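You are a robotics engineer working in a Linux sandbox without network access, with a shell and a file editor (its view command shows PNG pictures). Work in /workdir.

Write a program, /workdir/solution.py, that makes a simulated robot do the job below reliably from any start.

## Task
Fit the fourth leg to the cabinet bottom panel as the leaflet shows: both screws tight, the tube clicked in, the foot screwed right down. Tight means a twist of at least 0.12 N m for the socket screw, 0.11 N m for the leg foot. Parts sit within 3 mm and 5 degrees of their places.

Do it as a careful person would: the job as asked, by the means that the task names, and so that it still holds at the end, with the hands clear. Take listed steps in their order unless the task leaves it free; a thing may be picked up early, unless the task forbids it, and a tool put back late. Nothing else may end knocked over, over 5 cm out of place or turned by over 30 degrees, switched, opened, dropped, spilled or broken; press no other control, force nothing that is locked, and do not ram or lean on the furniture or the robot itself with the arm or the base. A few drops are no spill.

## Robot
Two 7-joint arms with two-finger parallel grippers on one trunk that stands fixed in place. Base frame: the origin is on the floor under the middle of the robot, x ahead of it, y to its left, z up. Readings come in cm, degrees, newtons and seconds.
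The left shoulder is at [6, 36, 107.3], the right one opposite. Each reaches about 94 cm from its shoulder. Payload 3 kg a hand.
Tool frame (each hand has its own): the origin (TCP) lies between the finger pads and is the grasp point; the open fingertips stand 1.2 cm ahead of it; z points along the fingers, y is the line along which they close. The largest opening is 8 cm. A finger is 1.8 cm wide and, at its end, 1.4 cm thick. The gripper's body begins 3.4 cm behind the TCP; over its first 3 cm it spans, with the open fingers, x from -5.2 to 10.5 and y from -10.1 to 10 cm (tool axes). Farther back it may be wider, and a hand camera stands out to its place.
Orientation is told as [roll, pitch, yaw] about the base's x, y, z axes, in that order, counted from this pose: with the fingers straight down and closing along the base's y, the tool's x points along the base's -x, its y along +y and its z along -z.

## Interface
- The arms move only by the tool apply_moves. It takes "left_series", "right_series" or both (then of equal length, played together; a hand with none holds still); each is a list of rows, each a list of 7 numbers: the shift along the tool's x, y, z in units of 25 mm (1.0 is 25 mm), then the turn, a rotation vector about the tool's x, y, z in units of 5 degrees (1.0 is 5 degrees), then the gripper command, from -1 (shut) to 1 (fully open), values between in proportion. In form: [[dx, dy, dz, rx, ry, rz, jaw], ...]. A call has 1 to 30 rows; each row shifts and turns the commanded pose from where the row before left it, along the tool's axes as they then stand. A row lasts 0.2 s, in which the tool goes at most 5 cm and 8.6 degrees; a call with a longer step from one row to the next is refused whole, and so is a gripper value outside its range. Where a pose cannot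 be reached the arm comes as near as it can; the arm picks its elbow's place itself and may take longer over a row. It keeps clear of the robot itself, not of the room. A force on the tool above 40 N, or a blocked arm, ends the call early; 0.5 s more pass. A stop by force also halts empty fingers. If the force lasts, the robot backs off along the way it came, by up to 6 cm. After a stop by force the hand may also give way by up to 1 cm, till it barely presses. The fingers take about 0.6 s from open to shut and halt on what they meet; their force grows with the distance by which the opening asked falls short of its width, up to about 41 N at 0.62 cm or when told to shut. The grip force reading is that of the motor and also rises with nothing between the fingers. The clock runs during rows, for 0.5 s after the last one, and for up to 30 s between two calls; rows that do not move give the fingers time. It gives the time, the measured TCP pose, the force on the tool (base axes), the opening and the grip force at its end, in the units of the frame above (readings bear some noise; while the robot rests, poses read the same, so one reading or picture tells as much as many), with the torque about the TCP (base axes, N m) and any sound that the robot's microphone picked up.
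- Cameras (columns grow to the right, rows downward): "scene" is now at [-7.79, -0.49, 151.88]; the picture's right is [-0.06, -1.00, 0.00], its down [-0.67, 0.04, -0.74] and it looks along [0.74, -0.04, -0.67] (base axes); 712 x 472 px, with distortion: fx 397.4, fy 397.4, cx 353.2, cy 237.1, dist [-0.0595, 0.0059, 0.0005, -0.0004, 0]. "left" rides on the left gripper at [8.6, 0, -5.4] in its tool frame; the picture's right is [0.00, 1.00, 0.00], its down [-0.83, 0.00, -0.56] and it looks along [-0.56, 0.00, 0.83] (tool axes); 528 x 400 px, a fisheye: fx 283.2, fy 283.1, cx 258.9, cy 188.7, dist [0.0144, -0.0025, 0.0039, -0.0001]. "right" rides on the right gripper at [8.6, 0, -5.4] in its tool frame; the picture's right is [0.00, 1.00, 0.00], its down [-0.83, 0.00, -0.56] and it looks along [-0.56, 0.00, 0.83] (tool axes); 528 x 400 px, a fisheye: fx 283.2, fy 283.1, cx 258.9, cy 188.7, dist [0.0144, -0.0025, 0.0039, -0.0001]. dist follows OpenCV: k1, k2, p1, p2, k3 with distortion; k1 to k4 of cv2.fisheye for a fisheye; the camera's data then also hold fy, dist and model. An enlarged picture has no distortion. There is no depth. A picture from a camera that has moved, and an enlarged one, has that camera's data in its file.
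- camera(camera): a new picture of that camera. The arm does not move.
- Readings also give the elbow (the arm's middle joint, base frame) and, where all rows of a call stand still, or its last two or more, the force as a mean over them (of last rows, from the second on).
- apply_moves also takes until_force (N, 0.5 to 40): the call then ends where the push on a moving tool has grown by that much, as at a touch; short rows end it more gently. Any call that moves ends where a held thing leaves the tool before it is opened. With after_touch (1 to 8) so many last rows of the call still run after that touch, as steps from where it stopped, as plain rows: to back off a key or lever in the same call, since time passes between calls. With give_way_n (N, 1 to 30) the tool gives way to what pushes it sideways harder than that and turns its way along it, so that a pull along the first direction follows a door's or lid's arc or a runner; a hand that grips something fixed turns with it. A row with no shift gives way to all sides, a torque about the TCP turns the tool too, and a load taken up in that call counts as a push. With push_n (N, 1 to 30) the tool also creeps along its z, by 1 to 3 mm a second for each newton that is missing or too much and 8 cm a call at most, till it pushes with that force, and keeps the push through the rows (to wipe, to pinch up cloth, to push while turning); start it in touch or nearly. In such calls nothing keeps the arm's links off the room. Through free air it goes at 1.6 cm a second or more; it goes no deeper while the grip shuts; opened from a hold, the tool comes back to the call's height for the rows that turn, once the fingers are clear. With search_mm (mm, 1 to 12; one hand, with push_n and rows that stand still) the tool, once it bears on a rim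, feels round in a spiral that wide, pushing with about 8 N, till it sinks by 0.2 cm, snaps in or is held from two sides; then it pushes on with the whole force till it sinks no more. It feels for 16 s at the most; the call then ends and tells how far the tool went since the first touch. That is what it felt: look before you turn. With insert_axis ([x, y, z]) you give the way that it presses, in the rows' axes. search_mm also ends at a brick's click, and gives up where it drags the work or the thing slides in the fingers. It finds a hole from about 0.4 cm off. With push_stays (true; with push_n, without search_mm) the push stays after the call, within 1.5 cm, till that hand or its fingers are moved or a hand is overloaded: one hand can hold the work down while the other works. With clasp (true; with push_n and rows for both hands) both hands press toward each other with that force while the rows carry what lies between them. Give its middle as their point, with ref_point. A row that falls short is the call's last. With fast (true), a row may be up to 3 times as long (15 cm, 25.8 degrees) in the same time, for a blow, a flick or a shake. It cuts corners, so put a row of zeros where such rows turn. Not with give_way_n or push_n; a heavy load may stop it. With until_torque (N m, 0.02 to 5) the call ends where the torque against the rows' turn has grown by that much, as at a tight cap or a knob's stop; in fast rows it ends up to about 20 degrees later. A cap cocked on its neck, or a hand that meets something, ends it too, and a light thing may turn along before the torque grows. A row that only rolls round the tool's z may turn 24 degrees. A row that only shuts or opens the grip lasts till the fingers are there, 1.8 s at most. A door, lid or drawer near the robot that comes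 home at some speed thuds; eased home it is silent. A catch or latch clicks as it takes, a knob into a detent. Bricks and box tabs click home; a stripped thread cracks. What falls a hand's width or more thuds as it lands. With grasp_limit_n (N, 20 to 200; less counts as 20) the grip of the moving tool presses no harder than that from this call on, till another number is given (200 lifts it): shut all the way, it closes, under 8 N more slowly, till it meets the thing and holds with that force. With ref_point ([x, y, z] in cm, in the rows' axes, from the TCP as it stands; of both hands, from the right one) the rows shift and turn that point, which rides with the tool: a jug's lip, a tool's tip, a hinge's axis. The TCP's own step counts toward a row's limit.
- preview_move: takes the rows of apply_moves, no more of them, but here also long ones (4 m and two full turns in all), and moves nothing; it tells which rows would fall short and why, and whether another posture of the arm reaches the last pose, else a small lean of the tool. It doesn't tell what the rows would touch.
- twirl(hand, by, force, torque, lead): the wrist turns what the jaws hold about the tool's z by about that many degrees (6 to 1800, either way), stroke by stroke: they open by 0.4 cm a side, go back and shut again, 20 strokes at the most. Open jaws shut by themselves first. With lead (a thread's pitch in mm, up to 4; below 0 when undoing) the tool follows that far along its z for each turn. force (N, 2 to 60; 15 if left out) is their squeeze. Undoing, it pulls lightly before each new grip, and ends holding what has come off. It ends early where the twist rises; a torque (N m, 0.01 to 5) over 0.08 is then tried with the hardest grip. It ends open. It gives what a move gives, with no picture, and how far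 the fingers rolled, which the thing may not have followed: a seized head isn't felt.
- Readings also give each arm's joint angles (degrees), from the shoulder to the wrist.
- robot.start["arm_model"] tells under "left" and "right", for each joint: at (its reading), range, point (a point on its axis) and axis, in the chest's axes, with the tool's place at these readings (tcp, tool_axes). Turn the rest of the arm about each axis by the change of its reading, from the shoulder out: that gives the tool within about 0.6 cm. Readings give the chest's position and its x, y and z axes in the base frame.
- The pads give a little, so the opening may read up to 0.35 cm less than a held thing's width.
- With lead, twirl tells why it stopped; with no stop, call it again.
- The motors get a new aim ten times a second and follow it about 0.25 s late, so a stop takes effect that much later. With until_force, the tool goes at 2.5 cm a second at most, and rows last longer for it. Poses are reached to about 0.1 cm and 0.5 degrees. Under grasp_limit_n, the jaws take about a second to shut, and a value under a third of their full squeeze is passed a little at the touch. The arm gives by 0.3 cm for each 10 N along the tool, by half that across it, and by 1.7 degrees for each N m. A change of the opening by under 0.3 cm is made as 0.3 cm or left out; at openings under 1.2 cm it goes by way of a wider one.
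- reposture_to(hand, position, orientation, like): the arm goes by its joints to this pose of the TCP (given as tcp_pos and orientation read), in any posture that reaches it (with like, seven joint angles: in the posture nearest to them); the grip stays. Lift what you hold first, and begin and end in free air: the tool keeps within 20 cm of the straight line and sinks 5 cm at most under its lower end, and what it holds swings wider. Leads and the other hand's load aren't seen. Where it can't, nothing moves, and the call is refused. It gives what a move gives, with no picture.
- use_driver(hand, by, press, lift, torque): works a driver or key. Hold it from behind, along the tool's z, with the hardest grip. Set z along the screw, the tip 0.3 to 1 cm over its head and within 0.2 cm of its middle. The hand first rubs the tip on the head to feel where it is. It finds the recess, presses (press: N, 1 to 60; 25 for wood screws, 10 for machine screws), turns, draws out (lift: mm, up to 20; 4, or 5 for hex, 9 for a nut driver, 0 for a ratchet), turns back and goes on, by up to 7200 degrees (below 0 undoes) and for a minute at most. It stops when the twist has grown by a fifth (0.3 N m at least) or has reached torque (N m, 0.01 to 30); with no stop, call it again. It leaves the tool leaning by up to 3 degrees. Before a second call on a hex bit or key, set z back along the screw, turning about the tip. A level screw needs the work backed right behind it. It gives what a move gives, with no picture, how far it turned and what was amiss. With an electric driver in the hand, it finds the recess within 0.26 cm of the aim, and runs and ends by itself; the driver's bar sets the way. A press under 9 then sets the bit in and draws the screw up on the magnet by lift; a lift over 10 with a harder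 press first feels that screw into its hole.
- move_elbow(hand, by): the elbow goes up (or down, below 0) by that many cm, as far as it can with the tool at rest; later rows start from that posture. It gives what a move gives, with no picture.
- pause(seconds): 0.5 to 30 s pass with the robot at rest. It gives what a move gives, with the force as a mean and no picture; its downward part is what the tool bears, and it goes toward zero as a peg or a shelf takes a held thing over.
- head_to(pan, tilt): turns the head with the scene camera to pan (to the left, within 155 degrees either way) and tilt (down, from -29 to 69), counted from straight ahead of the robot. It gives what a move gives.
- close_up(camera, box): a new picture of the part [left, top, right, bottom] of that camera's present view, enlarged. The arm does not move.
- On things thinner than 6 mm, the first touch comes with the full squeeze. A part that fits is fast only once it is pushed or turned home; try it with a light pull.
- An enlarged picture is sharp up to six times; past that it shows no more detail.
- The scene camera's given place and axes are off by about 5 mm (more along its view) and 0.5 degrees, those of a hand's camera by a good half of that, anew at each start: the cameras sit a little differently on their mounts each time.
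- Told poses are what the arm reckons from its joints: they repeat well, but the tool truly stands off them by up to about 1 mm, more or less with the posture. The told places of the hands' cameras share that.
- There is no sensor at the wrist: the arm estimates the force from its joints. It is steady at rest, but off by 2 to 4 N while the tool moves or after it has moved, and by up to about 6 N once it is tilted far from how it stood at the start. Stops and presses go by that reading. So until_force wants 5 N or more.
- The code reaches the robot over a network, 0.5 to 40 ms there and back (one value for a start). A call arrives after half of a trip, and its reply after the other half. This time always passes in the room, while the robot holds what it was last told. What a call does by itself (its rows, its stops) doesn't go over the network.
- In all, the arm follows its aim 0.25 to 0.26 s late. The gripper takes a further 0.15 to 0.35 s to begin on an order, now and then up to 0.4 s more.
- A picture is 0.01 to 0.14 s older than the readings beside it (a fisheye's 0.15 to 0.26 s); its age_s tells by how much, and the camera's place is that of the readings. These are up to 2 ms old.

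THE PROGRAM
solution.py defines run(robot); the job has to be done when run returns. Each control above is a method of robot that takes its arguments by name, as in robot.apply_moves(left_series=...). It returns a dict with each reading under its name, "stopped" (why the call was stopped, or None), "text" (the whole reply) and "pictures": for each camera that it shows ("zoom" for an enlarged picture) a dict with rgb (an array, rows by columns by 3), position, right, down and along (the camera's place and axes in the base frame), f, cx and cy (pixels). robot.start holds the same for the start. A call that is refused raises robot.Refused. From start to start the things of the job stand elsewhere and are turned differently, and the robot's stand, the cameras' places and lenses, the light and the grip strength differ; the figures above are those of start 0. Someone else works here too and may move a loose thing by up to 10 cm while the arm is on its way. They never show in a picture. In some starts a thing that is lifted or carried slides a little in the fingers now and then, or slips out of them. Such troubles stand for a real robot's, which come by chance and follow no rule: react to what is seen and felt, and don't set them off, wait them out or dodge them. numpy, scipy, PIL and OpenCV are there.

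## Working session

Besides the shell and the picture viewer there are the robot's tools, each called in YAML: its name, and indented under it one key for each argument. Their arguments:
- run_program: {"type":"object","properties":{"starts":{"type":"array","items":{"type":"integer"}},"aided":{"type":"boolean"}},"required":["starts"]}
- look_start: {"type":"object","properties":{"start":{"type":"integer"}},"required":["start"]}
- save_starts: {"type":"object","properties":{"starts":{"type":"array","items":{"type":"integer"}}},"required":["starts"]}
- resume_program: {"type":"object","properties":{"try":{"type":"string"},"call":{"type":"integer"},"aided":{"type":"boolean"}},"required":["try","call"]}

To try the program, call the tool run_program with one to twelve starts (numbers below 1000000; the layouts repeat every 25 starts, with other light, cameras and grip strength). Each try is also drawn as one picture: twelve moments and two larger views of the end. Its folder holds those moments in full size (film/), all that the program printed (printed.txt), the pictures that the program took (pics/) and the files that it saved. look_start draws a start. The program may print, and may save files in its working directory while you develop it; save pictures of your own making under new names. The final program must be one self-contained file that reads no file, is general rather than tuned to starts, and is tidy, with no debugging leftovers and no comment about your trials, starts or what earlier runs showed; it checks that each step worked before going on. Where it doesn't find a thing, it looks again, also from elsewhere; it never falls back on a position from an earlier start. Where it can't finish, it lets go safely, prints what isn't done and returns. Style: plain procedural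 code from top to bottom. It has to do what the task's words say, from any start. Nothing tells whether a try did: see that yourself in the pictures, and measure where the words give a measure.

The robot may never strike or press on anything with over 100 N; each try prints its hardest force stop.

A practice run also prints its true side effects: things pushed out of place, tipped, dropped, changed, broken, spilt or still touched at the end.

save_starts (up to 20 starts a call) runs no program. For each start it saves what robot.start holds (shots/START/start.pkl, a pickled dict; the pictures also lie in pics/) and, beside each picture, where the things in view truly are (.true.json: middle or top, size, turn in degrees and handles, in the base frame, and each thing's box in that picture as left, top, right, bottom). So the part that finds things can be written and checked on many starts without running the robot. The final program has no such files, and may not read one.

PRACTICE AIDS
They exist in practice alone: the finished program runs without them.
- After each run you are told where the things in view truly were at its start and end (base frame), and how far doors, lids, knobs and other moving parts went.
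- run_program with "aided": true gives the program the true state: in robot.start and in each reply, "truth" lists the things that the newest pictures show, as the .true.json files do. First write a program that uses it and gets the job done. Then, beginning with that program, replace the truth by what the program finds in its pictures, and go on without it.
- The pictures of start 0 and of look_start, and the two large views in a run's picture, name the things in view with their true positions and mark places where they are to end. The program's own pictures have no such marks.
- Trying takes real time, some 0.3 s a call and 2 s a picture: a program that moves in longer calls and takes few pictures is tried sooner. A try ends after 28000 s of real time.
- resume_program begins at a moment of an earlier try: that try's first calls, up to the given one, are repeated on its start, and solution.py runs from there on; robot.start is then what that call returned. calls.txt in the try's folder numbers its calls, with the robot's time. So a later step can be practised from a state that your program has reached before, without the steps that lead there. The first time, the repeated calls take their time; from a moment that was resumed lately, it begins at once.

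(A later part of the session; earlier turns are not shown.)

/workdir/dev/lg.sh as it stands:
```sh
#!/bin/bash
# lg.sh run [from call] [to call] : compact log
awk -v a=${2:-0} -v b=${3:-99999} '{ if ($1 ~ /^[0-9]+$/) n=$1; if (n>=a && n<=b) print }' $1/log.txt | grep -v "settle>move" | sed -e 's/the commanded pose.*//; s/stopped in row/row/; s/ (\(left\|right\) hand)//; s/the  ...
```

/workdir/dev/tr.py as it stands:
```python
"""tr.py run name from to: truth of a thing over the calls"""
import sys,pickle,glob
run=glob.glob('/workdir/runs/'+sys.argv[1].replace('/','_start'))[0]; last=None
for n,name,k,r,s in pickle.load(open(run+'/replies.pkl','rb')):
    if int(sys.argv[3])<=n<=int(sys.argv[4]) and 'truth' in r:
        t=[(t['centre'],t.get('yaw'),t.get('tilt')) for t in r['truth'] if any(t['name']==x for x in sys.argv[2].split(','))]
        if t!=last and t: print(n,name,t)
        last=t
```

run_program:
  starts: [100,101,103,107,109,111]
  aided: true

```text
start 100: the program ran to its end; ended at 649 s after 407 calls; force stops 1, the hardest at 41 N; side effects: none; picture: runs/028_start100/film.png
truly, at the start (base frame, cm): cabinet bottom panel middle [84.4, 20.8, 80.1], turned -82.0 degrees; leg socket middle [64.5, -19.5, 77.8], turned -91.0 degrees; socket screw middle [73.1, -15.9, 77.2], turned 121.0 degrees; socket screw middle [75.7, -20.2, 77.2], turned 121.0 degrees; leg tube middle [88.7, -39.9, 75.7], turned 27.0 degrees; leg foot middle [64.3, -39.0, 75.9], turned -167.0 degrees; leg parts block middle [64.4, -25.5, 75.5], turned -91.0 degrees; cross screwdriver middle [63.6, 10.7, 75.5], turned -87.0 degrees; screw block middle [74.4, -18.1, 75.5], turned -59.0 degrees; electric cross screwdriver middle [89.4, -24.0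, 89.9], turned -90.0 degrees; way bar (green end pushed in: it drives in; red: o middle [88.9, -24.0, 84.8], slid to 0.5 (shut -0.5, open 0.5); electric cross screwdriver shaft middle [89.5, -24.0, 79.5], turned to 0.0 degrees (shut 0.0, open 360.0); tool block middle [89.5, -24.0, 77.5], turned -90.0 degrees
truly, at the end (base frame, cm): cabinet bottom panel middle [84.1, 21.4, 80.1], turned -82.0 degrees; leg socket middle [76.9, 8.2, 76.7], turned -82.0 degrees; socket screw middle [77.3, 5.0, 75.7], turned 158.0 degrees; socket screw middle [76.4, 11.5, 75.7], turned 159.0 degrees; leg tube middle [76.9, 8.2, 80.2], turned -71.0 degrees; leg foot middle [76.9, 8.2, 84.2], turned -5.0 degrees
truly, parts that move: way bar (green end pushed in: it drives in; red: o slides from -5 (shut) to 5 (open) mm: 5 at the start, 5 to 5 on the way, 5 at the end; electric cross screwdriver shaft turns from 0 (shut) to 360 (open) degrees: 0 at the start, -10129.1 to 0 on the way, -10129.1 at the end
[407] The leg is fitted.

start 101: the program ran to its end; ended at 619 s after 381 calls; force stops 0; side effects: none; picture: runs/028_start101/film.png
truly, at the start (base frame, cm): cabinet bottom panel middle [80.4, 17.1, 80.1], turned -91.0 degrees; leg socket middle [66.2, -14.6, 77.8], turned -95.0 degrees; socket screw middle [78.2, -15.9, 77.2], turned 65.0 degrees; socket screw middle [76.2, -20.5, 77.2], turned 65.0 degrees; leg tube middle [90.0, -36.8, 75.7], turned 115.0 degrees; leg foot middle [75.0, -36.9, 76.0], turned -101.0 degrees; leg parts block middle [65.7, -20.5, 75.5], turned -95.0 degrees; screw block middle [77.2, -18.2, 75.5], turned -115.0 degrees; cross screwdriver middle [59.3, 25.7, 75.5], turned -85.0 degrees; electric cross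 screwdriver middle [89.4, -19.0, 89.9], turned -90.0 degrees; way bar (green end pushed in: it drives in; red: o middle [88.9, -19.0, 84.8], slid to 0.5 (shut -0.5, open 0.5); electric cross screwdriver shaft middle [89.5, -19.0, 79.5], turned to 0.0 degrees (shut 0.0, open 360.0); tool block middle [89.5, -19.0, 77.5], turned -90.0 degrees
truly, at the end (base frame, cm): cabinet bottom panel middle [80.3, 17.2, 80.1], turned -91.0 degrees; leg socket middle [71.0, 5.4, 76.7], turned -92.0 degrees; socket screw middle [70.9, 2.1, 75.7], turned 12.0 degrees; socket screw middle [71.1, 8.7, 75.7], turned 148.0 degrees; leg tube middle [71.0, 5.4, 80.2], turned -77.0 degrees; leg foot middle [71.0, 5.4, 84.2], turned -163.0 degrees; cross screwdriver middle [59.3, 25.7, 75.5], turned -85.0 degrees
truly, parts that move: way bar (green end pushed in: it drives in; red: o slides from -5 (shut) to 5 (open) mm: 5 at the start, 5 to 5 on the way, 5 at the end; electric cross screwdriver shaft turns from 0 (shut) to 360 (open) degrees: 0 at the start, -4302.5 to 0 on the way, -4302.5 at the end
[381] The leg is fitted.

start 103: the program ran to its end; ended at 525 s after 322 calls; force stops 0; side effects: none; picture: runs/028_start103/film.png
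truly, at the start (base frame, cm): cabinet bottom panel middle [84.3, 28.1, 80.1], turned -79.0 degrees; leg socket middle [68.2, -6.1, 77.8], turned -88.0 degrees; socket screw middle [78.6, 2.3, 77.2], turned 81.0 degrees; socket screw middle [77.8, -2.6, 77.2], turned 81.0 degrees; leg tube middle [76.7, -30.9, 75.7], turned 144.0 degrees; leg foot middle [59.1, -22.8, 76.0], turned -114.0 degrees; cross screwdriver middle [61.1, 25.4, 75.5], turned -99.0 degrees; leg parts block middle [68.4, -12.1, 75.5], turned -88.0 degrees; electric cross screwdriver middle [89.4, -14.0, 89.9], turned -90.0 degrees
truly, at the end (base frame, cm): cabinet bottom panel middle [84.1, 28.1, 80.1], turned -80.0 degrees; leg socket middle [77.4, 14.7, 76.7], turned -79.0 degrees; socket screw middle [76.8, 18.0, 75.7], turned 161.0 degrees; socket screw middle [77.9, 11.5, 75.7], turned 158.0 degrees; leg tube middle [77.4, 14.7, 80.2], turned -89.0 degrees; leg foot middle [77.4, 14.7, 84.2], turned -108.0 degrees
truly, parts that move: way bar (green end pushed in: it drives in; red: o slides from -5 (shut) to 5 (open) mm: 5 at the start, 5 to 5 on the way, 5 at the end; electric cross screwdriver shaft turns from 0 (shut) to 360 (open) degrees: 0 at the start, -4326 to 0 on the way, -4325.8 at the end
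[322] The leg is fitted.

start 107: the program ran to its end; ended at 562 s after 354 calls; force stops 0; side effects: none; picture: runs/028_start107/film.png
truly, at the start (base frame, cm): cabinet bottom panel middle [83.2, 34.4, 80.1], turned -94.0 degrees; leg socket middle [64.3, 2.2, 77.8], turned -75.0 degrees; socket screw middle [80.8, 6.7, 77.2], turned 66.0 degrees; socket screw middle [78.8, 2.1, 77.2], turned 66.0 degrees; leg tube middle [80.6, -8.1, 75.7], turned -63.0 degrees; leg foot middle [65.7, -18.0, 75.8], turned 180.0 degrees; cross screwdriver middle [62.2, 43.6, 75.5], turned -81.0 degrees; leg parts block middle [65.8, -3.6, 75.5], turned -75.0 degrees; electric cross screwdriver middle [89.4, -4.0, 89.9], turned -90.0 degrees; way bar (green end pushed in: it drives in; red: o middle [88.9, -4.0, 84.8], slid to 0.5 (shut -0.5, open 0.5); screw block middle [79.8, 4.4, 75.5], turned -114.0 degrees; electric cross screwdriver shaft middle [89.5, -4.0, 79.5], turned to 0.0 degrees (shut 0.0, open 360.0); tool block middle [89.5, -4.0, 77.5], turned -90.0 degrees
truly, at the end (base frame, cm): cabinet bottom panel middle [83.3, 34.4, 80.1], turned -94.0 degrees; leg socket middle [73.5, 23.0, 76.7], turned -94.0 degrees; socket screw middle [73.3, 19.7, 75.7], turned 141.0 degrees; socket screw middle [73.7, 26.3, 75.7], turned 139.0 degrees; leg tube middle [73.5, 23.0, 80.2], turned -84.0 degrees; leg foot middle [73.5, 23.0, 84.2], turned -134.0 degrees; cross screwdriver middle [62.2, 43.6, 75.5], turned -81.0 degrees
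truly, parts that move: way bar (green end pushed in: it drives in; red: o slides from -5 (shut) to 5 (open) mm: 5 at the start, 5 to 5 on the way, 5 at the end; electric cross screwdriver shaft turns from 0 (shut) to 360 (open) degrees: 0 at the start, -4316.2 to 0 on the way, -4316.2 at the end
[354] The leg is fitted.

start 109: the program ran to its end; ended at 770 s after 505 calls; force stops 11, the hardest at 54 N; side effects: lg driver is still touched; picture: runs/028_start109/film.png
truly, at the start (base frame, cm): cabinet bottom panel middle [82.6, 17.6, 80.1], turned 82.0 degrees; leg socket middle [72.5, -11.8, 77.8], turned -100.0 degrees; socket screw middle [81.1, -7.4, 77.2], turned 87.0 degrees; socket screw middle [80.8, -12.4, 77.2], turned 87.0 degrees; leg tube middle [77.9, -22.0, 75.7], turned -53.0 degrees; leg foot middle [60.4, -17.6, 76.0], turned 50.0 degrees; leg parts block middle [71.4, -17.7, 75.5], turned -100.0 degrees; electric cross screwdriver middle [89.4, -14.0, 89.9], turned -90.0 degrees; cross screwdriver middle [60.9, 28.4, 75.5], turned -98.0 degrees; way bar (green end pushed in: it drives in; red: o middle [88.9, -14.0, 84.8], slid to 0.5 (shut -0.5, open 0.5); screw block middle [80.9, -9.9, 75.5], turned -93.0 degrees; electric cross screwdriver shaft middle [89.5, -14.0, 79.5], turned to 0.0 degrees (shut 0.0, open 360.0); tool block middle [89.5, -14.0, 77.5], turned -90.0 degrees
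truly, at the end (base frame, cm): cabinet bottom panel middle [68.0, 19.0, 80.1], turned 117.0 degrees; leg socket middle [70.6, 33.8, 76.7], turned -64.0 degrees; socket screw middle [69.0, 36.7, 75.7], turned 156.0 degrees; socket screw middle [72.0, 30.8, 75.7], turned -160.0 degrees; leg tube middle [70.6, 33.8, 80.2], turned -30.0 degrees; leg foot middle [70.6, 33.8, 84.2], turned 134.0 degrees; cross screwdriver middle [40.3, 49.8, 102.2], turned -86.0 degrees
truly, parts that move: way bar (green end pushed in: it drives in; red: o slides from -5 (shut) to 5 (open) mm: 5 at the start, 5 to 5 on the way, 5 at the end; electric cross screwdriver shaft turns from 0 (shut) to 360 (open) degrees: 0 at the start, -4343.4 to 0 on the way, -4343.4 at the end
[372] Trouble: the left hand did not get hold of the foot
[485] Trouble: stopped in row 10 (left hand): the force on the tool passed its limit at 40 N (the readings are from after the stop); the commanded pose is now the measured one
[487] Trouble: stopped in row 1 (left hand): the force on the tool passed its limit at 40 N (the readings are from after the stop); the commanded pose is now the measured one
[489] Trouble: stopped in row 1 (left hand): the force on the tool passed its limit at 50 N (the readings are from after the stop); the commanded pose is now the measured one
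[491] Trouble: stopped in row 1 (left hand): the force on the tool passed its limit at 40 N (the readings are from after the stop); the commanded pose is now the measured one
[493] Trouble: stopped in row 1 (left hand): the force on the tool passed its limit at 44 N (the readings are from after the stop); the commanded pose is now the measured one
[495] Trouble: stopped in row 2 (left hand): the force on the tool passed its limit at 44 N (the readings are from after the stop); the commanded pose is now the measured one
[497] Trouble: stopped in row 1 (left hand): the force on the tool passed its limit at 45 N (the readings are from after the stop); the commanded pose is now the measured one
[499] Trouble: stopped in row 1 (left hand): the force on the tool passed its limit at 44 N (the readings are from after the stop); the commanded pose is now the measured one
[501] Trouble: stopped in row 1 (left hand): the force on the tool passed its limit at 44 N (the readings are from after the stop); the commanded pose is now the measured one
[503] Trouble: stopped in row 1 (left hand): the force on the tool passed its limit at 54 N (the readings are from after the stop); the commanded pose is now the measured one
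[505] Not done: put the screwdriver back

start 111: the program ran to its end; ended at 256 s after 223 calls; force stops 0; side effects: none; picture: runs/028_start111/film.png
truly, at the start (base frame, cm): cabinet bottom panel middle [82.2, 23.7, 80.1], turned -85.0 degrees; leg socket middle [68.2, -12.5, 77.8], turned -102.0 degrees; socket screw middle [78.4, -11.2, 77.2], turned 72.0 degrees; leg tube middle [83.0, -27.2, 75.7], turned -94.0 degrees; leg foot middle [71.6, -29.4, 75.8], turned -23.0 degrees; leg parts block middle [67.0, -18.3, 75.5], turned -102.0 degrees; cross screwdriver middle [61.6, 26.5, 75.5], turned -95.0 degrees; electric cross screwdriver middle [89.4, -14.0, 89.9], turned -90.0 degrees; screw block middle [79.1, -8.9, 75.5], turned -108.0 degrees; way bar (green end pushed in: it drives in; red: o middle [88.9, -14.0, 84.8], slid to 0.5 (shut -0.5, open 0.5); tool block middle [89.5, -14.0, 77.5], turned -90.0 degrees
truly, at the end (base frame, cm): cabinet bottom panel middle [82.2, 23.7, 80.1], turned -85.0 degrees; leg socket middle [74.3, 10.9, 76.7], turned -84.0 degrees; socket screw middle [82.8, -10.0, 77.2], turned 49.0 degrees; leg tube middle [83.0, -27.2, 75.7], turned -94.0 degrees; leg foot middle [71.6, -29.4, 75.8], turned -23.0 degrees
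truly, parts that move: way bar (green end pushed in: it drives in; red: o slides from -5 (shut) to 5 (open) mm: 5 at the start, 5 to 5 on the way, 5 at the end; electric cross screwdriver shaft turns from 0 (shut) to 360 (open) degrees: 0 at the start, 0 to 0 on the way, 0 at the end
[64] Trouble: the screw block slipped out of the left hand
[78] Trouble: the right hand did not get hold of the screw block
[97] Trouble: no hand can move the screw block
[113] Trouble: no hand can move the screw block
[128] Trouble: no hand can move the screw block
[145] Trouble: no hand can move the screw block
[160] Trouble: no hand can move the screw block
[175] Trouble: no hand can move the screw block
[191] Trouble: no hand can move the screw block
[206] Trouble: no hand can move the screw block
[223] Not done: stand the screws in their holes; put the screw block back; drive the screws; click the tube in; stand the foot on its thread; screw the foot down
```

```bash
cd /workdir; grep -h "twist\|tube end\|twirl\|use_driver" runs/028_start10{0,1,3,7,9}/log.txt | grep -v "twist_foot" | cut -c1-210; grep -n "passed its limit" runs/028_start100/log.txt | cut -c1-250
```

```text
196 t246 drive_screws use_driver L [74.21 13.07 96.31] [  -1    3 -150] F[-3  1 -4] w4.2 j[  38  -30   64 -116] |stopped: the twist has grown |heard: click
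210 t282 drive_screws use_driver L [75.38  6.65 96.28] [  -1    2 -151] F[-2  0 -4] w4.2 j[  36  -30   70 -114] |stopped: the twist has grown |heard: click
  # tube end 0.619
  # tube end 0.874
355 t536 screw_foot twirl L [75.16 10.14 86.48] [   1    0 -170] F[-2  0  0] w6.51 j[  28  -25   57 -138] |fingers rolled: 800.0
356 t578 screw_foot twirl L [75.11 10.16 86.  ] [  0   1 144] F[-2  0  0] w6.51 j[  35  -32   58 -180] |fingers rolled: 585.0
  # twist 15.0 0.040 1400.0
  # twist 11.9 0.040 1411.9
  # twist 11.9 0.060 1423.8000000000002
  # twist 10.2 0.330 1434.0000000000002
198 t253 drive_screws use_driver L [71.27  8.73 96.4 ] [   0   -1 -151] F[ 1  0 -5] w4.19 j[  26  -16   63 -119] |stopped: the twist has grown |heard: click
211 t289 drive_screws use_driver L [71.05  2.2  96.38] [   0   -1 -150] F[ 2  0 -6] w4.19 j[  25  -18   66 -114] |stopped: the twist has grown |heard: click
  # tube end 0.895
  # tube end 0.820
354 t539 screw_foot twirl L [71.03  5.39 86.69] [   0    0 -167] F[ 1 -2 -1] w6.49 j[  25  -22   54 -130] |fingers rolled: 800.0
355 t580 screw_foot twirl L [71.05  5.38 86.25] [  0   0 148] F[0 0 0] w6.49 j[  35  -32   56 -170] |fingers rolled: 585.0
  # twist 15.0 0.010 1400.0
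  # twist 14.5 0.030 1414.45
  # twist 12.8 0.090 1427.2
  # twist 7.6 0.170 1434.8500000000001
  # twist 2.0 0.160 1436.8500000000001
184 t236 drive_screws use_driver L [76.5  18.02 96.24] [   2    1 -147] F[ 0  1 -4] w4.2 j[  36  -26   64 -120] |stopped: the twist has grown |heard: click
198 t269 drive_screws use_driver L [77.73 11.64 96.26] [   1    0 -148] F[ 1  0 -4] w4.18 j[  33  -26   69 -118] |stopped: the twist has grown |heard: click
  # tube end 0.564
  # tube end 0.838
299 t448 screw_foot twirl L [77.36 14.71 86.58] [   0    0 -170] F[0 2 1] w6.5 j[  24  -23   58 -142] |fingers rolled: 800.0
300 t489 screw_foot twirl L [77.36 14.66 86.09] [  0   0 144] F[0 1 0] w6.5 j[  34  -31   60 -185] |fingers rolled: 585.0
  # twist 15.0 0.110 1400.0
  # twist 5.9 0.060 1405.95
  # twist 10.2 -0.060 1416.15
  # twist 15.0 0.240 1431.15
181 t217 drive_screws use_driver L [73.54 26.1  96.3 ] [   0    2 -153] F[ 0 -1 -5] w4.19 j[  33  -22   58 -131] |stopped: the twist has grown |heard: click
194 t252 drive_screws use_driver L [72.86 19.7  96.29] [   1    3 -153] F[ 0  0 -5] w4.19 j[  32  -22   57 -126] |stopped: the twist has grown |heard: click
  # tube end 0.896
  # tube end 0.725
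327 t482 screw_foot twirl L [73.59 22.93 86.54] [   0    0 -174] F[-1 -2 -1] w6.51 j[  29  -25   50 -149] |fingers rolled: 800.0
328 t521 screw_foot twirl L [73.57 22.93 86.1 ] [  0   0 140] F[ 0  0 -1] w6.51 j[  38  -33   53 -190] |fingers rolled: 585.0
  # twist 15.0 0.020 1400.0
  # twist 13.6 -0.030 1413.6
  # twist 15.0 0.150 1428.6
  # twist 2.5 0.150 1431.1499999999999
  # twist 2.5 0.200 1433.6999999999998
250 t330 drive_screws use_driver L [80.6  35.99 96.25] [   0   -1 -150] F[ 2 -1 -4] w4.2 j[  29  -22   70 -140] |stopped: the twist has grown |heard: click
264 t364 drive_screws use_driver L [81.68 42.86 96.25] [   1   -1 -150] F[ 2 -1 -5] w4.2 j[  27  -20   72 -147] |stopped: the twist has grown |heard: click
  # tube end 0.633
  # tube end 0.891
434 t635 screw_foot twirl L [80.96 39.36 86.49] [   0    1 -171] F[1 1 2] w6.5 j[  29  -27   59 -162] |fingers rolled: 800.0
435 t685 screw_foot twirl L [80.94 39.42 86.1 ] [  1  -1 -37] F[0 1 0] w6.5 j[  4  -4  54 -38] |fingers rolled: 585.0
  # twist 15.0 0.250 1400.0
263:290 t404 click_tube  L [75.19 10.23 82.76] [  0  -1 -88] F[-4  2  3] w3.21 j[  7  -6  51 -64] |stopped: stopped in row 16 (left hand): the force on the tool passed its limit at 41 N (the readings are from after the |heard: snap
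```

```bash
cd /workdir; W=190 dev/lg.sh runs/028_start109 360 392; echo ...; W=190 dev/lg.sh runs/028_start109 440 490
```

```text
360 t490 click_tube>release>set_opening L [81.07 39.34 81.69] [ 0 1 -91] F[1 0 2] w5.18 j[ 1 -2 53 -93]
361 t491 click_tube>release>move L [81.03 39.27 85.8 ] [ 0 1 -91] F[2 0 0] w5.18 j[ 1 -2 57 -92]
#STEP stand the foot on its thread call 361
363 t496 fetch>take>travel L [ 60.23 -17.58 87.96] [ 0 0 -95] F[1 0 0] w7.39 j[ 9 -8 61 -46]
365 t497 take>sight>look close_up
 # seen foot err [-0. 0.07 0.05] tilt 0.0/0 yaw -8.0
367 t498 fetch>take>travel L [ 60.38 -17.48 87.85] [ 0 0 -93] F[0 0 2] w7.39 j[ 9 -8 61 -45]
369 t500 take>grip>move L [ 60.4 -17.5 78.02] [ 0 0 -93] F[1 2 2] w7.39 j[ 8 -9 54 -44]
370 t502 take>grip>set_opening L [ 60.36 -17.53 77.95] [ 0 0 -93] F[ 1 -1 0] w0.0 j[ 8 -9 54 -44]
371 t504 take>grip>set_opening L [ 60.36 -17.53 77.96] [ 0 0 -93] F[ 1 -1 0] w7.39 j[ 8 -9 54 -44]
372 t504 take>grip>move L [ 60.31 -17.52 82.87] [ 0 0 -93] F[ 1 -1 -1] w7.39 j[ 9 -9 57 -44]
 #! Trouble: the left hand did not get hold of the foot
374 t509 park>go>travel L [ 40.27 55.13 103.82] [ 0 0 -93] F[ 3 -1 0] w7.39 j[ -22 -11 57 -113]
375 t509 recover>survey>look close_up
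377 t515 lift>take>travel R [ 71.02 -18.33 86.24] [ 0 0 79] F[-1 1 -1] w7.36 j[ 29 -24 49 -49]
379 t516 take>sight>look close_up
 # seen parts block err [-0.05 -0.43 0. ] tilt 0.0/0 yaw -0.6
 # seen screw block err [ 0.06 -0.34 0. ] tilt 0.0/0 yaw -0.5
 # seen foot err [ 0.1 -0.5 -0.03] tilt 60.0/60 yaw 30.0
381 t517 lift>take>travel R [ 71.32 -18.16 86.34] [ 0 0 79] F[-1 0 0] w7.36 j[ 29 -25 49 -50]
383 t520 take>grip>move R [ 71.32 -18.08 76.14] [ 0 0 80] F[0 0 1] w7.36 j[ 24 -29 41 -48]
384 t522 take>grip>set_opening R [ 71.34 -18.11 76.18] [ 0 0 80] F[-1 0 0] w5.99 j[ 24 -29 42 -48]
385 t523 lift>take>move R [ 71.32 -18.19 80.13] [ 0 0 80] F[ 0 1 -2] w5.99 j[ 26 -27 44 -49]
387 t525 set_down>go_over>travel R [ 64.55 -24.43 78.25] [ 0 0 78] F[-1 0 1] w5.99 j[ 26 -30 33 -48]
388 t527 clear_away>set_down>move R [ 64.56 -24.42 76.18] [ 0 0 78] F[-1 0 1] w5.99 j[ 24 -31 31 -47] |stopped: row 8: TOUCH; 
389 t528 set_down>release>set_opening R [ 64.56 -24.42 76.17] [ 0 0 78] F[-1 0 1] w7.39 j[ 24 -31 31 -47]
390 t530 set_down>release>move R [ 64.5 -24.44 82.16] [ 0 0 78] F[-1 -1 0] w7.39 j[ 28 -26 36 -50]
392 t534 park>go>travel R [ 40.12 -54.98 104.05] [ 0 0 78] F[-1 0 0] w7.39 j[ 17 9 56 -115]
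...
440 t692 screw_foot>twist_foot L [81.06 39.37 86.03] [ 0 0 -37] F[ 1 -3 0] w5.1 j[ 4 -4 57 -38]
441 t693 screw_foot>twist_foot>set_opening L [81.06 39.49 86.05] [ 0 0 -37] F[2 1 1] w5.88 j[ 4 -4 57 -38]
 # twist 15.0 0.250 1400.0
442 t694 screw_foot>set_opening L [81.06 39.49 86.05] [ 0 0 -37] F[2 1 1] w7.39 j[ 4 -4 57 -38]
443 t695 screw_foot>move L [81.05 39.38 92.02] [ 0 0 -37] F[ 1 0 -1] w7.39 j[ 4 -4 63 -38]
#STEP put the parts block back call 443
445 t699 park>go>travel L [ 40.09 55.14 103.92] [ 0 0 -37] F[1 0 1] w7.39 j[ -7 -3 56 -64]
447 t702 lift>take>travel R [ 64.52 -24.4 86.25] [ 0 0 78] F[-1 1 -1] w7.39 j[ 32 -24 41 -51]
449 t703 take>sight>look close_up
 # seen parts block err [-0.1 -0.46 0. ] tilt 0.0/0 yaw 0.1
451 t704 lift>take>travel R [ 64.65 -24.47 86.42] [ 0 0 78] F[-1 0 -1] w7.39 j[ 33 -24 41 -51]
453 t707 take>grip>move R [ 64.56 -24.46 76.28] [ 0 0 78] F[0 0 1] w7.39 j[ 25 -32 32 -46]
454 t709 take>grip>set_opening R [ 64.57 -24.47 76.29] [ 0 0 78] F[1 0 1] w5.99 j[ 25 -32 32 -46]
455 t710 lift>take>move R [ 64.56 -24.53 80.26] [ 0 0 78] F[ 0 0 -2] w5.99 j[ 28 -29 35 -48]
457 t711 set_down>go_over>travel R [ 71.37 -18.05 78.25] [ 0 0 79] F[ 0 -1 -2] w5.99 j[ 26 -29 43 -47]
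458 t713 carry>set_down>move R [ 71.31 -18.13 76.32] [ 0 0 79] F[-1 -1 -1] w5.99 j[ 25 -30 41 -47] |stopped: row 8: TOUCH; 
459 t714 set_down>release>set_opening R [ 71.32 -18.13 76.34] [ 0 0 80] F[-1 -1 0] w7.39 j[ 25 -30 41 -47]
460 t716 set_down>release>move R [ 71.38 -18.17 82.29] [ 0 0 80] F[-1 0 -2] w7.39 j[ 28 -27 46 -49]
#STEP put the panel back call 460
462 t719 park>go>travel R [ 40. -54.85 104.24] [ 0 0 80] F[-2 0 0] w7.39 j[ 17 9 57 -116]
464 t722 drag_panel>take>travel L [58.97 18.92 95.6 ] [ 0 0 -41] F[1 1 0] w7.39 j[ 18 -5 46 -20]
466 t723 drag_panel>take>travel L [58.99 19.04 95.62] [ 0 0 -42] F[2 0 0] w7.39 j[ 18 -5 46 -21]
468 t726 take>grip>move L [59.08 18.92 85.59] [ 0 0 -42] F[1 0 2] w7.39 j[ 16 -10 34 -17]
469 t728 take>grip>set_opening L [59.08 18.92 85.6 ] [ 0 0 -42] F[1 0 2] w5.18 j[ 16 -10 34 -17]
470 t733 put_back>drag_panel>move L [71.57 7.73 85.59] [ 0 0 -40] F[-3 4 2] w5.04 j[ 14 -12 52 -10]
471 t734 drag_panel>release>set_opening L [71.58 7.74 85.59] [ 0 0 -40] F[0 1 1] w7.42 j[ 14 -12 52 -10]
472 t735 drag_panel>release>move L [71.61 7.54 91.58] [ 0 0 -42] F[ 1 -1 -1] w7.42 j[ 15 -12 57 -12]
#STEP put the screwdriver back call 472
474 t739 lift>take>travel L [70.57 61.52 85.7 ] [ 0 0 -55] F[1 1 1] w5.63 j[ 8 -7 48 -73]
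476 t740 take>sight>look close_up
 # seen screwdriver err [ 0.04 -0.23 0. ] tilt 90.0/0 yaw -1.0
478 t741 lift>take>travel L [70.57 61.49 85.69] [ 0 0 -58] F[1 0 0] w5.63 j[ 8 -7 48 -75]
481 t745 take>grip>move L [70.66 61.59 75.71] [ 0 0 -58] F[2 0 2] w5.63 j[ 7 -8 40 -75]
482 t746 take>grip>set_opening L [70.61 61.58 75.68] [ 0 0 -58] F[2 0 2] w3.25 j[ 7 -9 40 -74]
483 t748 lift>take>move L [70.66 61.56 79.65] [ 0 0 -58] F[2 0 0] w3.25 j[ 7 -8 43 -74]
485 t750 set_down>go_over>travel L [61.97 33.4 81.73] [ 0 0 -98] F[-1 0 2] w3.28 j[ 19 -18 30 -83] |stopped: row 10: the force on the tool passed its limit at 40 N (the readings are from aft
 #! Trouble: row 10: the force on the tool passed its limit at 40 N (the readings are from after the stop); 
487 t751 set_down>go_over>travel L [62.12 33.42 81.65] [ 1 -1 -98] F[0 2 6] w3.28 j[ 20 -16 29 -85] |stopped: row 1: the force on the tool passed its limit at 40 N (the readings are from aft
 #! Trouble: row 1: the force on the tool passed its limit at 40 N (the readings are from after the stop); 
489 t752 set_down>go_over>travel L [62.19 33.26 81.54] [ 1 -3 -99] F[-1 2 6] w3.25 j[ 21 -15 29 -87] |stopped: row 1: the force on the tool passed its limit at 50 N (the readings are from af
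 #! Trouble: row 1: the force on the tool passed its limit at 50 N (the readings are from after the stop); 
```

View /workdir/runs/028_start109/film.png

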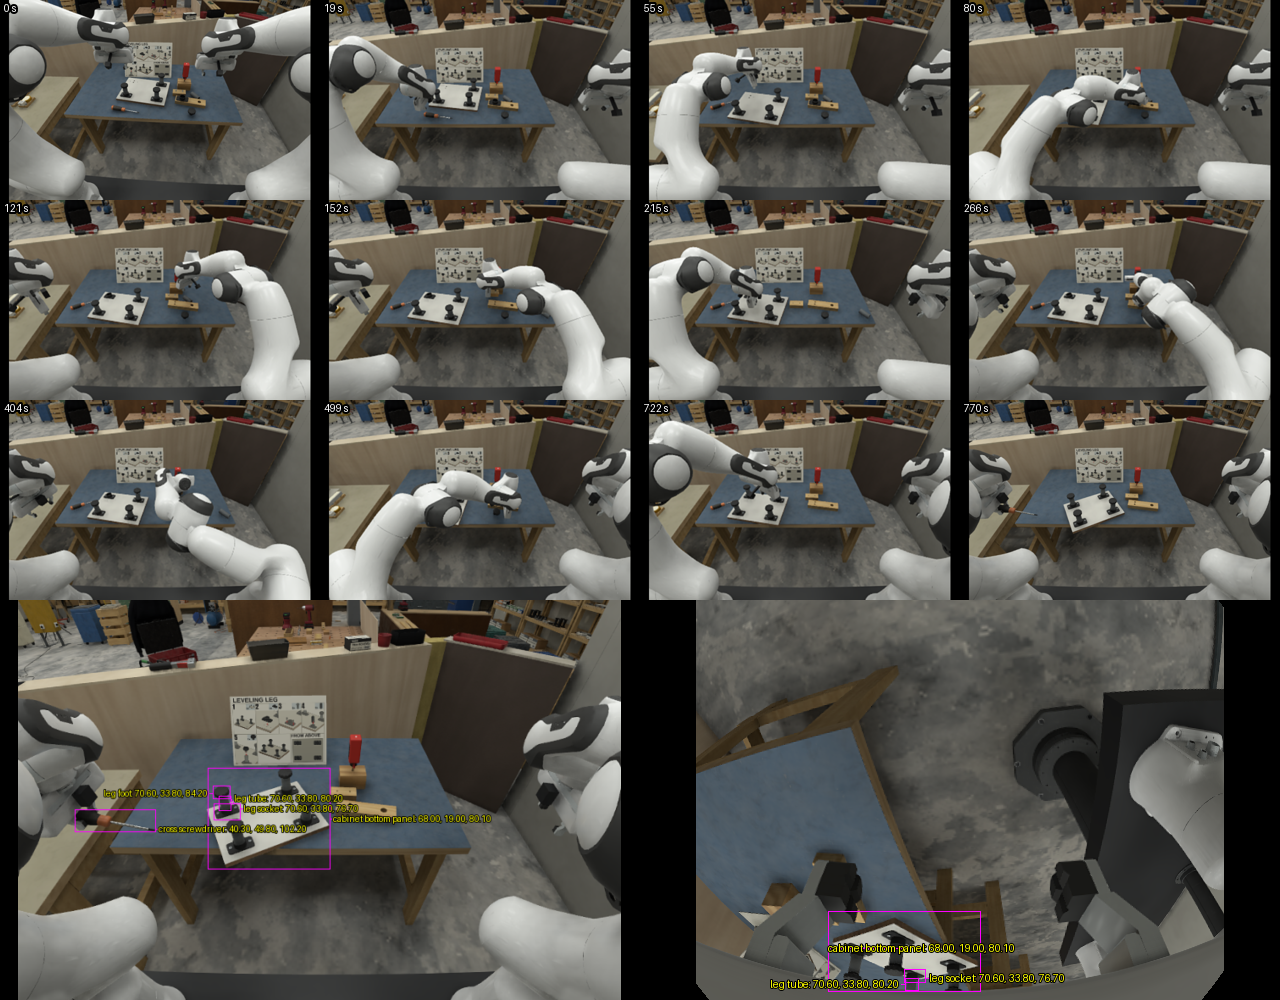

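```bash
cd /workdir; grep -h "drag_panel\|bring_panel.*close_up\|STEP bring\|STEP measure" -A0 runs/028_start109/log.txt runs/025_start109/log.txt | cut -c1-170; grep -h -A1 "bring_panel>sight_seat" runs/028_start109/log.txt | grep seat\ ; python3 dev/tr.py 028/109 "cabinet bottom panel" 0 505 | cut -c1-120 | awk 'NR<12 || NR>0' | tail -22; grep -h "click_tube>lower_into>move\|^[0-9]* t[0-9]* click_tube  " runs/028_start10{0,1,3,7,9}/log.txt | cut -c1-150,200-260
```

```text
#STEP bring the panel within reach call 11
--
15 t20 bring_panel>carry>lift>take>sight>look close_up
--
28 t38 bring_panel>drag_panel>take>travel  L [72.29  7.05 95.68] [  0   0 -54] F[1 0 1] w7.39 j[ 11  -8  62 -26]
30 t40 bring_panel>drag_panel>take>travel  L [72.21  6.88 95.55] [  0   0 -53] F[ 2  1 -1] w7.39 j[ 11  -8  62 -25]
31 t41 bring_panel>drag_panel>take>grip>settle>move  L [72.25  6.94 88.68] [  0   0 -53] F[1 0 0] w7.39 j[ 10  -8  54 -25]
32 t43 bring_panel>drag_panel>take>grip>move  L [72.18  6.95 85.51] [  0   0 -54] F[1 1 2] w7.39 j[ 10  -9  52 -25]
33 t44 bring_panel>drag_panel>take>grip>set_opening  L [72.13  6.91 85.51] [  0   0 -54] F[-1  0  1] w5.01 j[ 10  -9  52 -25]
34 t49 bring_panel>drag_panel>move  L [59.09 18.85 85.51] [  0   0 -55] F[ 4 -6  0] w5.04 j[ 11  -7  34 -32]
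35 t50 bring_panel>drag_panel>release>set_opening  L [59.06 19.02 85.61] [  0   0 -54] F[ 0 -1  0] w7.45 j[ 10  -7  34 -31]
36 t52 bring_panel>drag_panel>release>move  L [59.14 19.03 91.57] [  0   0 -54] F[ 1  0 -1] w7.45 j[ 12  -5  41 -32]
--
40 t55 bring_panel>sight_seat>sight_holes>look close_up
--
#STEP measure the seat call 40
--
462 t719 put_back>drag_panel>take>park>go>travel  R [ 40.   -54.85 104.24] [ 0  0 80] F[-2  0  0] w7.39 j[  17    9   57 -116]
464 t722 put_back>drag_panel>take>travel  L [58.97 18.92 95.6 ] [  0   0 -41] F[1 1 0] w7.39 j[ 18  -5  46 -20]
466 t723 put_back>drag_panel>take>travel  L [58.99 19.04 95.62] [  0   0 -42] F[2 0 0] w7.39 j[ 18  -5  46 -21]
467 t724 put_back>drag_panel>take>grip>settle>move  L [59.01 18.9  88.63] [  0   0 -41] F[0 1 1] w7.39 j[ 17  -8  37 -18]
468 t726 put_back>drag_panel>take>grip>move  L [59.08 18.92 85.59] [  0   0 -42] F[1 0 2] w7.39 j[ 16 -10  34 -17]
469 t728 put_back>drag_panel>take>grip>set_opening  L [59.08 18.92 85.6 ] [  0   0 -42] F[1 0 2] w5.18 j[ 16 -10  34 -17]
470 t733 put_back>drag_panel>move  L [71.57  7.73 85.59] [  0   0 -40] F[-3  4  2] w5.04 j[ 14 -12  52 -10]
471 t734 put_back>drag_panel>release>set_opening  L [71.58  7.74 85.59] [  0   0 -40] F[0 1 1] w7.42 j[ 14 -12  52 -10]
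472 t735 put_back>drag_panel>release>move  L [71.61  7.54 91.58] [  0   0 -42] F[ 1 -1 -1] w7.42 j[ 15 -12  57 -12]
--
#STEP bring the panel within reach call 11
--
15 t20 bring_panel>carry>lift>take>sight>look close_up
--
28 t37 bring_panel>drag_panel>take>travel  L [72.28  7.   95.49] [  0   0 -53] F[1 1 0] w7.36 j[ 11  -8  62 -26]
30 t38 bring_panel>drag_panel>take>travel  L [72.18  6.84 95.56] [  0   0 -53] F[1 0 1] w7.36 j[ 11  -8  61 -26]
31 t39 bring_panel>drag_panel>take>grip>settle>move  L [72.28  7.04 88.62] [  0   0 -53] F[0 1 0] w7.36 j[ 10  -8  55 -25]
32 t41 bring_panel>drag_panel>take>grip>move  L [72.32  6.91 85.59] [  0   0 -53] F[1 1 0] w7.36 j[ 10  -9  52 -25]
33 t43 bring_panel>drag_panel>take>grip>set_opening  L [72.16  6.81 85.58] [ -1   0 -54] F[-3  1  2] w5.01 j[ 10  -8  52 -26]
34 t48 bring_panel>drag_panel>move  L [59.36 18.73 85.56] [  0   0 -55] F[ 3 -5  0] w5.04 j[ 11  -7  34 -32]
35 t50 bring_panel>drag_panel>release>set_opening  L [59.35 18.73 85.56] [  0   0 -55] F[ 2 -2 -1] w7.42 j[ 11  -7  34 -32]
36 t51 bring_panel>drag_panel>release>move  L [59.22 18.96 91.6 ] [  0   0 -53] F[ 1  1 -1] w7.42 j[ 12  -4  41 -33]
--
40 t54 bring_panel>sight_seat>sight_holes>look close_up
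--
#STEP measure the seat call 40
--
199 t248 put_back>drag_panel>take>park>go>travel  R [ 39.93 -54.73 104.18] [ 0  0 87] F[-1  0  0] w6.22 j[ -10   -6   56 -112]
201 t252 put_back>drag_panel>take>travel  L [59.59 18.61 95.64] [   0    0 -116] F[1 0 0] w7.39 j[ 40 -12  48 -89]
203 t253 put_back>drag_panel>take>travel  L [59.68 18.44 95.46] [   0    0 -115] F[1 0 2] w7.39 j[ 40 -13  47 -88]
204 t254 put_back>drag_panel>take>grip>settle>move  L [59.61 18.55 88.6 ] [   0    0 -115] F[1 0 0] w7.39 j[ 35 -20  39 -83]
205 t256 put_back>drag_panel>take>grip>move  L [59.68 18.49 85.63] [   0    0 -115] F[0 0 2] w7.39 j[ 34 -25  37 -80]
206 t258 put_back>drag_panel>take>grip>set_opening  L [59.69 18.47 85.61] [   0    0 -115] F[ 2 -2  1] w5.04 j[ 34 -25  37 -80]
207 t263 put_back>drag_panel>move  L [71.71  7.6  85.59] [   0    0 -114] F[-4  6  1] w5.04 j[ 30 -27  55 -76]
208 t264 put_back>drag_panel>release>set_opening  L [71.71  7.6  85.58] [   0    0 -114] F[1 1 0] w7.42 j[ 30 -27  55 -76]
209 t265 put_back>drag_panel>release>move  L [71.8   7.34 91.63] [   0    0 -116] F[ 2  1 -1] w7.42 j[ 32 -25  60 -79]
  # seat [81.43 39.36 75.9 ] 79.16
1 head_to [([82.6, 17.6, 80.1], 82.0, 0)]
33 apply_moves [([82.7, 17.7, 80.1], 82.0, 0)]
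34 apply_moves [([70.1, 29.1, 80.1], 79.0, 0)]
155 apply_moves [([70.0, 29.1, 80.1], 80.0, 0)]
180 apply_moves [([70.0, 29.2, 80.1], 79.0, 0)]
265 apply_moves [([70.0, 29.2, 80.1], 80.0, 0)]
434 twirl [([69.9, 29.2, 80.1], 80.0, 0)]
470 apply_moves [([78.7, 21.1, 80.1], 96.0, 0)]
485 apply_moves [([72.3, 18.6, 80.1], 109.0, 0)]
489 apply_moves [([72.2, 18.6, 80.1], 109.0, 0)]
505 apply_moves [([68.0, 19.0, 80.1], 117.0, 0)]
285 t393 click_tube>lower_into>move  L [75.14 10.28 84.47] [  0  -1 -88] F[-2  1  2] w3.21 j[  7  -6  52 -65] |stopped: stopped in row 9 (left hand): sked; the commanded pose now li
286 t394 click_tube>lower_into>move  L [75.17 10.25 86.58] [  0  -1 -88] F[-1  1  1] w3.21 j[  7  -6  54 -65]
289 t400 click_tube>lower_into>move  L [75.19 10.33 82.85] [  0  -1 -88] F[-4  0 14] w3.21 j[  7  -6  51 -65]
290 t404 click_tube  L [75.19 10.23 82.76] [  0  -1 -88] F[-4  2  3] w3.21 j[  7  -6  51 -64] |stopped: stopped in row 16 (left hand): the force on th from after the |heard: snap
298 t408 click_tube>lower_into>move  L [71.01  5.39 83.78] [  0   1 -92] F[ 1 -4  0] w3.21 j[ -7   6  50 -69] |stopped: stopped in row 11 (left hand):asked; the commanded pose now l
299 t410 click_tube>lower_into>move  L [70.97  5.4  86.02] [  0   1 -92] F[0 0 0] w3.21 j[ -7   5  52 -69]
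301 t413 click_tube>lower_into>move  L [71.03  5.58 84.06] [  0   1 -91] F[0 0 0] w3.21 j[ -7   5  50 -69] |stopped: stopped in row 10 (left hand): thed; the commanded pose now l
302 t414 click_tube>lower_into>move  L [70.99  5.61 86.09] [  0   1 -91] F[ 0 -1  0] w3.21 j[ -7   5  52 -68]
305 t419 click_tube>lower_into>move  L [71.02  5.38 82.1 ] [  0   1 -91] F[-2 -2  7] w3.21 j[ -6   5  48 -68]
306 t423 click_tube  L [71.03  5.38 81.98] [  0   1 -91] F[ 0 -2  2] w3.21 j[ -6   5  48 -68] |stopped: stopped in row 16 (left hand): the force on thnded pose now l |heard: snap
268 t360 click_tube>lower_into>move  L [77.36 14.71 81.99] [  0   1 -88] F[ 2 -2  5] w3.32 j[ -1   0  54 -72]
269 t364 click_tube  L [77.39 14.7  81.88] [  0   1 -88] F[1 0 4] w3.3 j[ -1   0  53 -71] |stopped: stopped in row 16 (left hand): the force on the to pose now l |heard: snap
278 t367 click_tube>lower_into>move  L [73.57 23.07 81.89] [  0   2 -94] F[-1  0 10] w3.27 j[ -2   0  45 -83]
279 t371 click_tube  L [73.55 23.04 81.36] [  0   2 -95] F[-1 -1  2] w3.27 j[ -2   0  44 -83] |stopped: stopped in row 16 (left hand): the force on thnded pose now l |heard: snap
336 t454 click_tube>lower_into>move  L [81.06 39.47 83.77] [  0   1 -91] F[0 0 3] w3.28 j[ -1   0  55 -94] |stopped: stopped in row 11 (left hand): thed; the commanded pose now l
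337 t455 click_tube>lower_into>move  L [80.98 39.46 85.76] [  0   1 -91] F[2 1 1] w3.28 j[ -1   0  57 -94]
340 t459 click_tube>lower_into>move  L [81.02 39.56 83.78] [  0   1 -92] F[1 0 1] w3.28 j[ -1   0  55 -94] |stopped: stopped in row 11 (left hand): thed; the commanded pose now l
341 t460 click_tube>lower_into>move  L [80.91 39.56 85.89] [  0   1 -92] F[ 1 -1  1] w3.28 j[ -1   0  57 -94]
345 t465 click_tube>lower_into>move  L [81.07 39.42 83.76] [  0   1 -92] F[ 1 -1  2] w3.28 j[  0  -1  55 -94] |stopped: stopped in row 12 (left hand):asked; the commanded pose now l
346 t466 click_tube>lower_into>move  L [80.97 39.41 85.88] [  0   1 -92] F[ 1 -1 -1] w3.28 j[  0  -1  57 -94]
348 t470 click_tube>lower_into>move  L [81.21 39.46 83.79] [  0   1 -91] F[ 2 -1  4] w3.28 j[  0  -1  55 -93] |stopped: stopped in row 11 (left hand):asked; the commanded pose now l
349 t470 click_tube>lower_into>move  L [81.18 39.48 85.96] [  0   1 -91] F[2 1 1] w3.28 j[  0  -1  57 -93]
351 t474 click_tube>lower_into>move  L [80.99 39.49 83.77] [  0   1 -92] F[-1  0  2] w3.28 j[  0  -1  56 -93] |stopped: stopped in row 11 (left hand):asked; the commanded pose now l
352 t475 click_tube>lower_into>move  L [80.86 39.48 85.97] [  0   1 -92] F[1 0 0] w3.28 j[  0  -1  57 -93]
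354 t478 click_tube>lower_into>move  L [81.12 39.65 83.79] [  0   1 -91] F[2 0 2] w3.28 j[  0  -1  56 -93] |stopped: stopped in row 10 (left hand): thed; the commanded pose now l
355 t479 click_tube>lower_into>move  L [81.05 39.67 85.89] [  0   1 -91] F[1 1 0] w3.28 j[  0  -2  58 -93]
358 t484 click_tube>lower_into>move  L [81.11 39.27 81.84] [  0   0 -91] F[-2 -1  8] w3.28 j[  1  -1  54 -93]
359 t488 click_tube  L [81.07 39.34 81.7 ] [  0   1 -91] F[-12  -1  31] w3.28 j[  1  -2  54 -93] |heard: snap
```

```bash
cd /workdir; W=190 dev/lg.sh runs/028_start111 50 100; python3 dev/tr.py 028/111 "screw block,socket screw" 50 100 | cut -c1-250
```

```text
50 t50 seat_socket>move L [74.14 10.88 77.95] [ 0 0 -145] F[-1 1 -1] w4.14 j[ 26 -28 50 -111] |stopped: row 10: TOUCH; 
51 t51 seat_socket>release>set_opening L [74.24 10.9 77.87] [ 0 0 -145] F[ 2 0 -2] w6.84 j[ 26 -28 50 -111]
52 t52 seat_socket>release>move L [74.17 10.95 83.85] [ 0 0 -145] F[-2 2 -2] w6.84 j[ 28 -26 54 -111]
#STEP stand the screws in their holes call 52
54 t56 lift>take>travel L [77.67 -1.77 86.34] [ 22 -14 -113] F[-1 2 0] w6.24 j[ 28 -16 29 -80]
56 t57 take>sight>look close_up
 # seen tool block err [-0.02 0.1 0. ] tilt 0.0/0 yaw 1.3
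 # seen parts block err [-0.12 -0.1 0. ] tilt 0.0/0 yaw 0.2
 # seen screw block err [-0. 0.1 0. ] tilt 0.0/0 yaw 0.8
 # seen foot err [-0.04 0.61 0.08] tilt 60.0/60 yaw 22.3
 # seen tube err [ 0.14 -0.09 0. ] tilt 90.0/90 yaw 48.6
58 t59 lift>take>travel L [77.64 -1.83 86.22] [ 22 -14 -113] F[ 0 1 -1] w6.24 j[ 27 -16 29 -80]
60 t62 take>grip>move L [80.1 -5.45 77.21] [ 22 -14 -112] F[ 1 1 -1] w6.24 j[ 25 -17 33 -81]
61 t64 take>grip>set_opening L [80.11 -5.47 77.29] [ 22 -14 -112] F[2 2 2] w5.2 j[ 25 -17 34 -81]
62 t65 lift>take>move L [80.14 -5.43 81.15] [ 22 -14 -112] F[2 4 0] w5.08 j[ 25 -16 34 -80]
64 t66 set_down>go_over>travel L [76.78 -3.9 84.16] [ 21 -14 -113] F[0 0 0] w0.0 j[ 26 -17 28 -78] |stopped: row 3: the held thing left the tool; 
 #! Trouble: the screw block slipped out of the left hand
66 t71 park>go>travel L [ 39.94 54.98 104.02] [ 0 0 -110] F[ 1 0 -4] w0.0 j[ 23 13 57 -150]
67 t71 recover>survey>look close_up
69 t79 lift>take>travel R [79.28 -2.13 87.12] [-14 0 78] F[-1 -3 1] w6.2 j[ 4 -16 49 -43]
71 t80 take>sight>look close_up
 # seen screw block err [-0.06 0.05 0. ] tilt 0.0/0 yaw 0.2
73 t82 lift>take>travel R [78.61 -2.57 86.57] [-21 0 77] F[ 1 -2 0] w6.2 j[ 0 -20 39 -37]
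75 t86 take>grip>move R [82.16 -3.24 77.13] [-21 0 77] F[-1 -2 2] w6.2 j[ 0 -20 40 -39]
76 t87 take>grip>set_opening R [82.2 -3.02 78.05] [-22 0 77] F[-4 -1 13] w0.0 j[ -1 -20 39 -38]
77 t89 take>grip>set_opening R [82.16 -3.02 78.08] [-22 0 77] F[-1 -2 0] w6.16 j[ -1 -20 39 -38]
78 t90 take>grip>move R [80.36 -3.07 80.79] [-21 0 77] F[ 1 -1 1] w6.16 j[ 0 -20 38 -38]
 #! Trouble: the right hand did not get hold of the screw block
80 t96 park>go>travel R [ 40.03 -54.89 104.07] [ 0 0 77] F[ 1 -2 0] w6.16 j[-20 -11 57 -98]
81 t96 recover>survey>look close_up
83 t102 lift>take>travel R [ 66.68 -18.47 86.34] [ 0 0 78] F[ 0 -1 0] w7.36 j[ 0 0 41 -62]
85 t103 take>sight>look close_up
 # seen parts block err [-0.09 0.11 0. ] tilt 0.0/0 yaw 0.4
 # seen foot err [-0.24 0.17 0.08] tilt 60.0/60 yaw 17.5
87 t106 lift>take>travel R [ 66.93 -18.08 86.22] [ 0 0 79] F[ 1 -2 -1] w7.36 j[ 1 0 42 -62]
90 t109 take>grip>move R [ 66.91 -18.22 76.36] [ 0 0 78] F[ 0 -1 2] w7.36 j[ 0 0 32 -62]
91 t110 take>grip>set_opening R [ 66.91 -18.23 76.36] [ 0 0 78] F[-1 -1 2] w6.0 j[ 0 0 32 -62]
92 t111 lift>take>move R [ 66.85 -18.23 80.3 ] [ 0 0 78] F[-1 -1 -3] w6.0 j[ 0 0 35 -62]
94 t112 set_down>go_over>travel R [ 63.99 -21.07 78.37] [ 0 0 78] F[-1 -1 -2] w6.0 j[ 0 0 29 -64]
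95 t114 clear_away>set_down>move R [ 64.01 -21.01 76.38] [ 0 0 78] F[-1 -3 -2] w6.0 j[ 0 0 28 -64] |stopped: row 7: TOUCH; 
96 t115 set_down>release>set_opening R [ 64.01 -21. 76.4 ] [ 0 0 78] F[-1 -3 0] w7.4 j[ 0 0 28 -64]
97 t117 set_down>release>move R [ 64.05 -21.06 82.41] [ 0 0 78] F[ 0 -2 -1] w7.4 j[ 0 0 34 -63]
 #! Trouble: no hand can move the screw block
99 t121 lift>take>travel R [ 63.93 -21.09 86.18] [ 0 0 78] F[-2 -4 0] w7.4 j[ 0 -1 38 -63]
50 apply_moves [([78.4, -11.2, 77.2], 72.0, 0), ([79.1, -8.9, 75.5], -108.0, 0)]
56 close_up [([79.9, -6.5, 77.2], 72.0, 0), ([78.4, -11.2, 77.2], 72.0, 0), ([79.1, -8.9, 75.5], -108.0, 0)]
60 apply_moves [([79.9, -6.5, 77.2], 72.0, 0), ([78.4, -11.2, 77.2], 72.0, 0), ([79.2, -8.9, 75.5], -108.0, 0)]
61 apply_moves [([80.1, -6.6, 77.3], 69.0, 9), ([78.4, -11.3, 77.3], 70.0, 1), ([79.4, -9.0, 75.6], -110.0, 1)]
62 apply_moves [([80.2, -7.0, 80.1], 82.0, 32), ([79.4, -11.6, 78.2], 80.0, 32), ([80.3, -8.6, 77.6], -100.0, 24)]
64 apply_moves [([89.4, -6.2, 74.4], -177.0, 80), ([81.0, -9.4, 77.3], 59.0, 18), ([81.4, -6.8, 75.5], -103.0, 0)]
66 apply_moves [([89.4, -6.2, 74.4], -177.0, 80), ([81.0, -9.4, 77.3], 59.0, 18)]
69 apply_moves [([89.4, -6.2, 74.4], -177.0, 80), ([81.0, -9.4, 77.3], 59.0, 18), ([81.4, -6.8, 75.5], -103.0, 0)]
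75 apply_moves [([89.4, -6.2, 74.4], -177.0, 80), ([81.0, -9.4, 77.3], 58.0, 19), ([81.5, -6.8, 75.5], -103.0, 0)]
76 apply_moves [([89.4, -6.2, 74.4], -177.0, 80), ([82.8, -10.0, 77.2], 49.0, 20), ([83.7, -7.5, 75.5], -112.0, 0)]
80 apply_moves [([89.4, -6.2, 74.4], -177.0, 80), ([82.8, -10.0, 77.2], 49.0, 20)]
81 close_up [([82.8, -10.0, 77.2], 49.0, 20)]
83 apply_moves [([82.8, -10.0, 77.2], 49.0, 20), ([83.7, -7.5, 75.5], -112.0, 0)]
```

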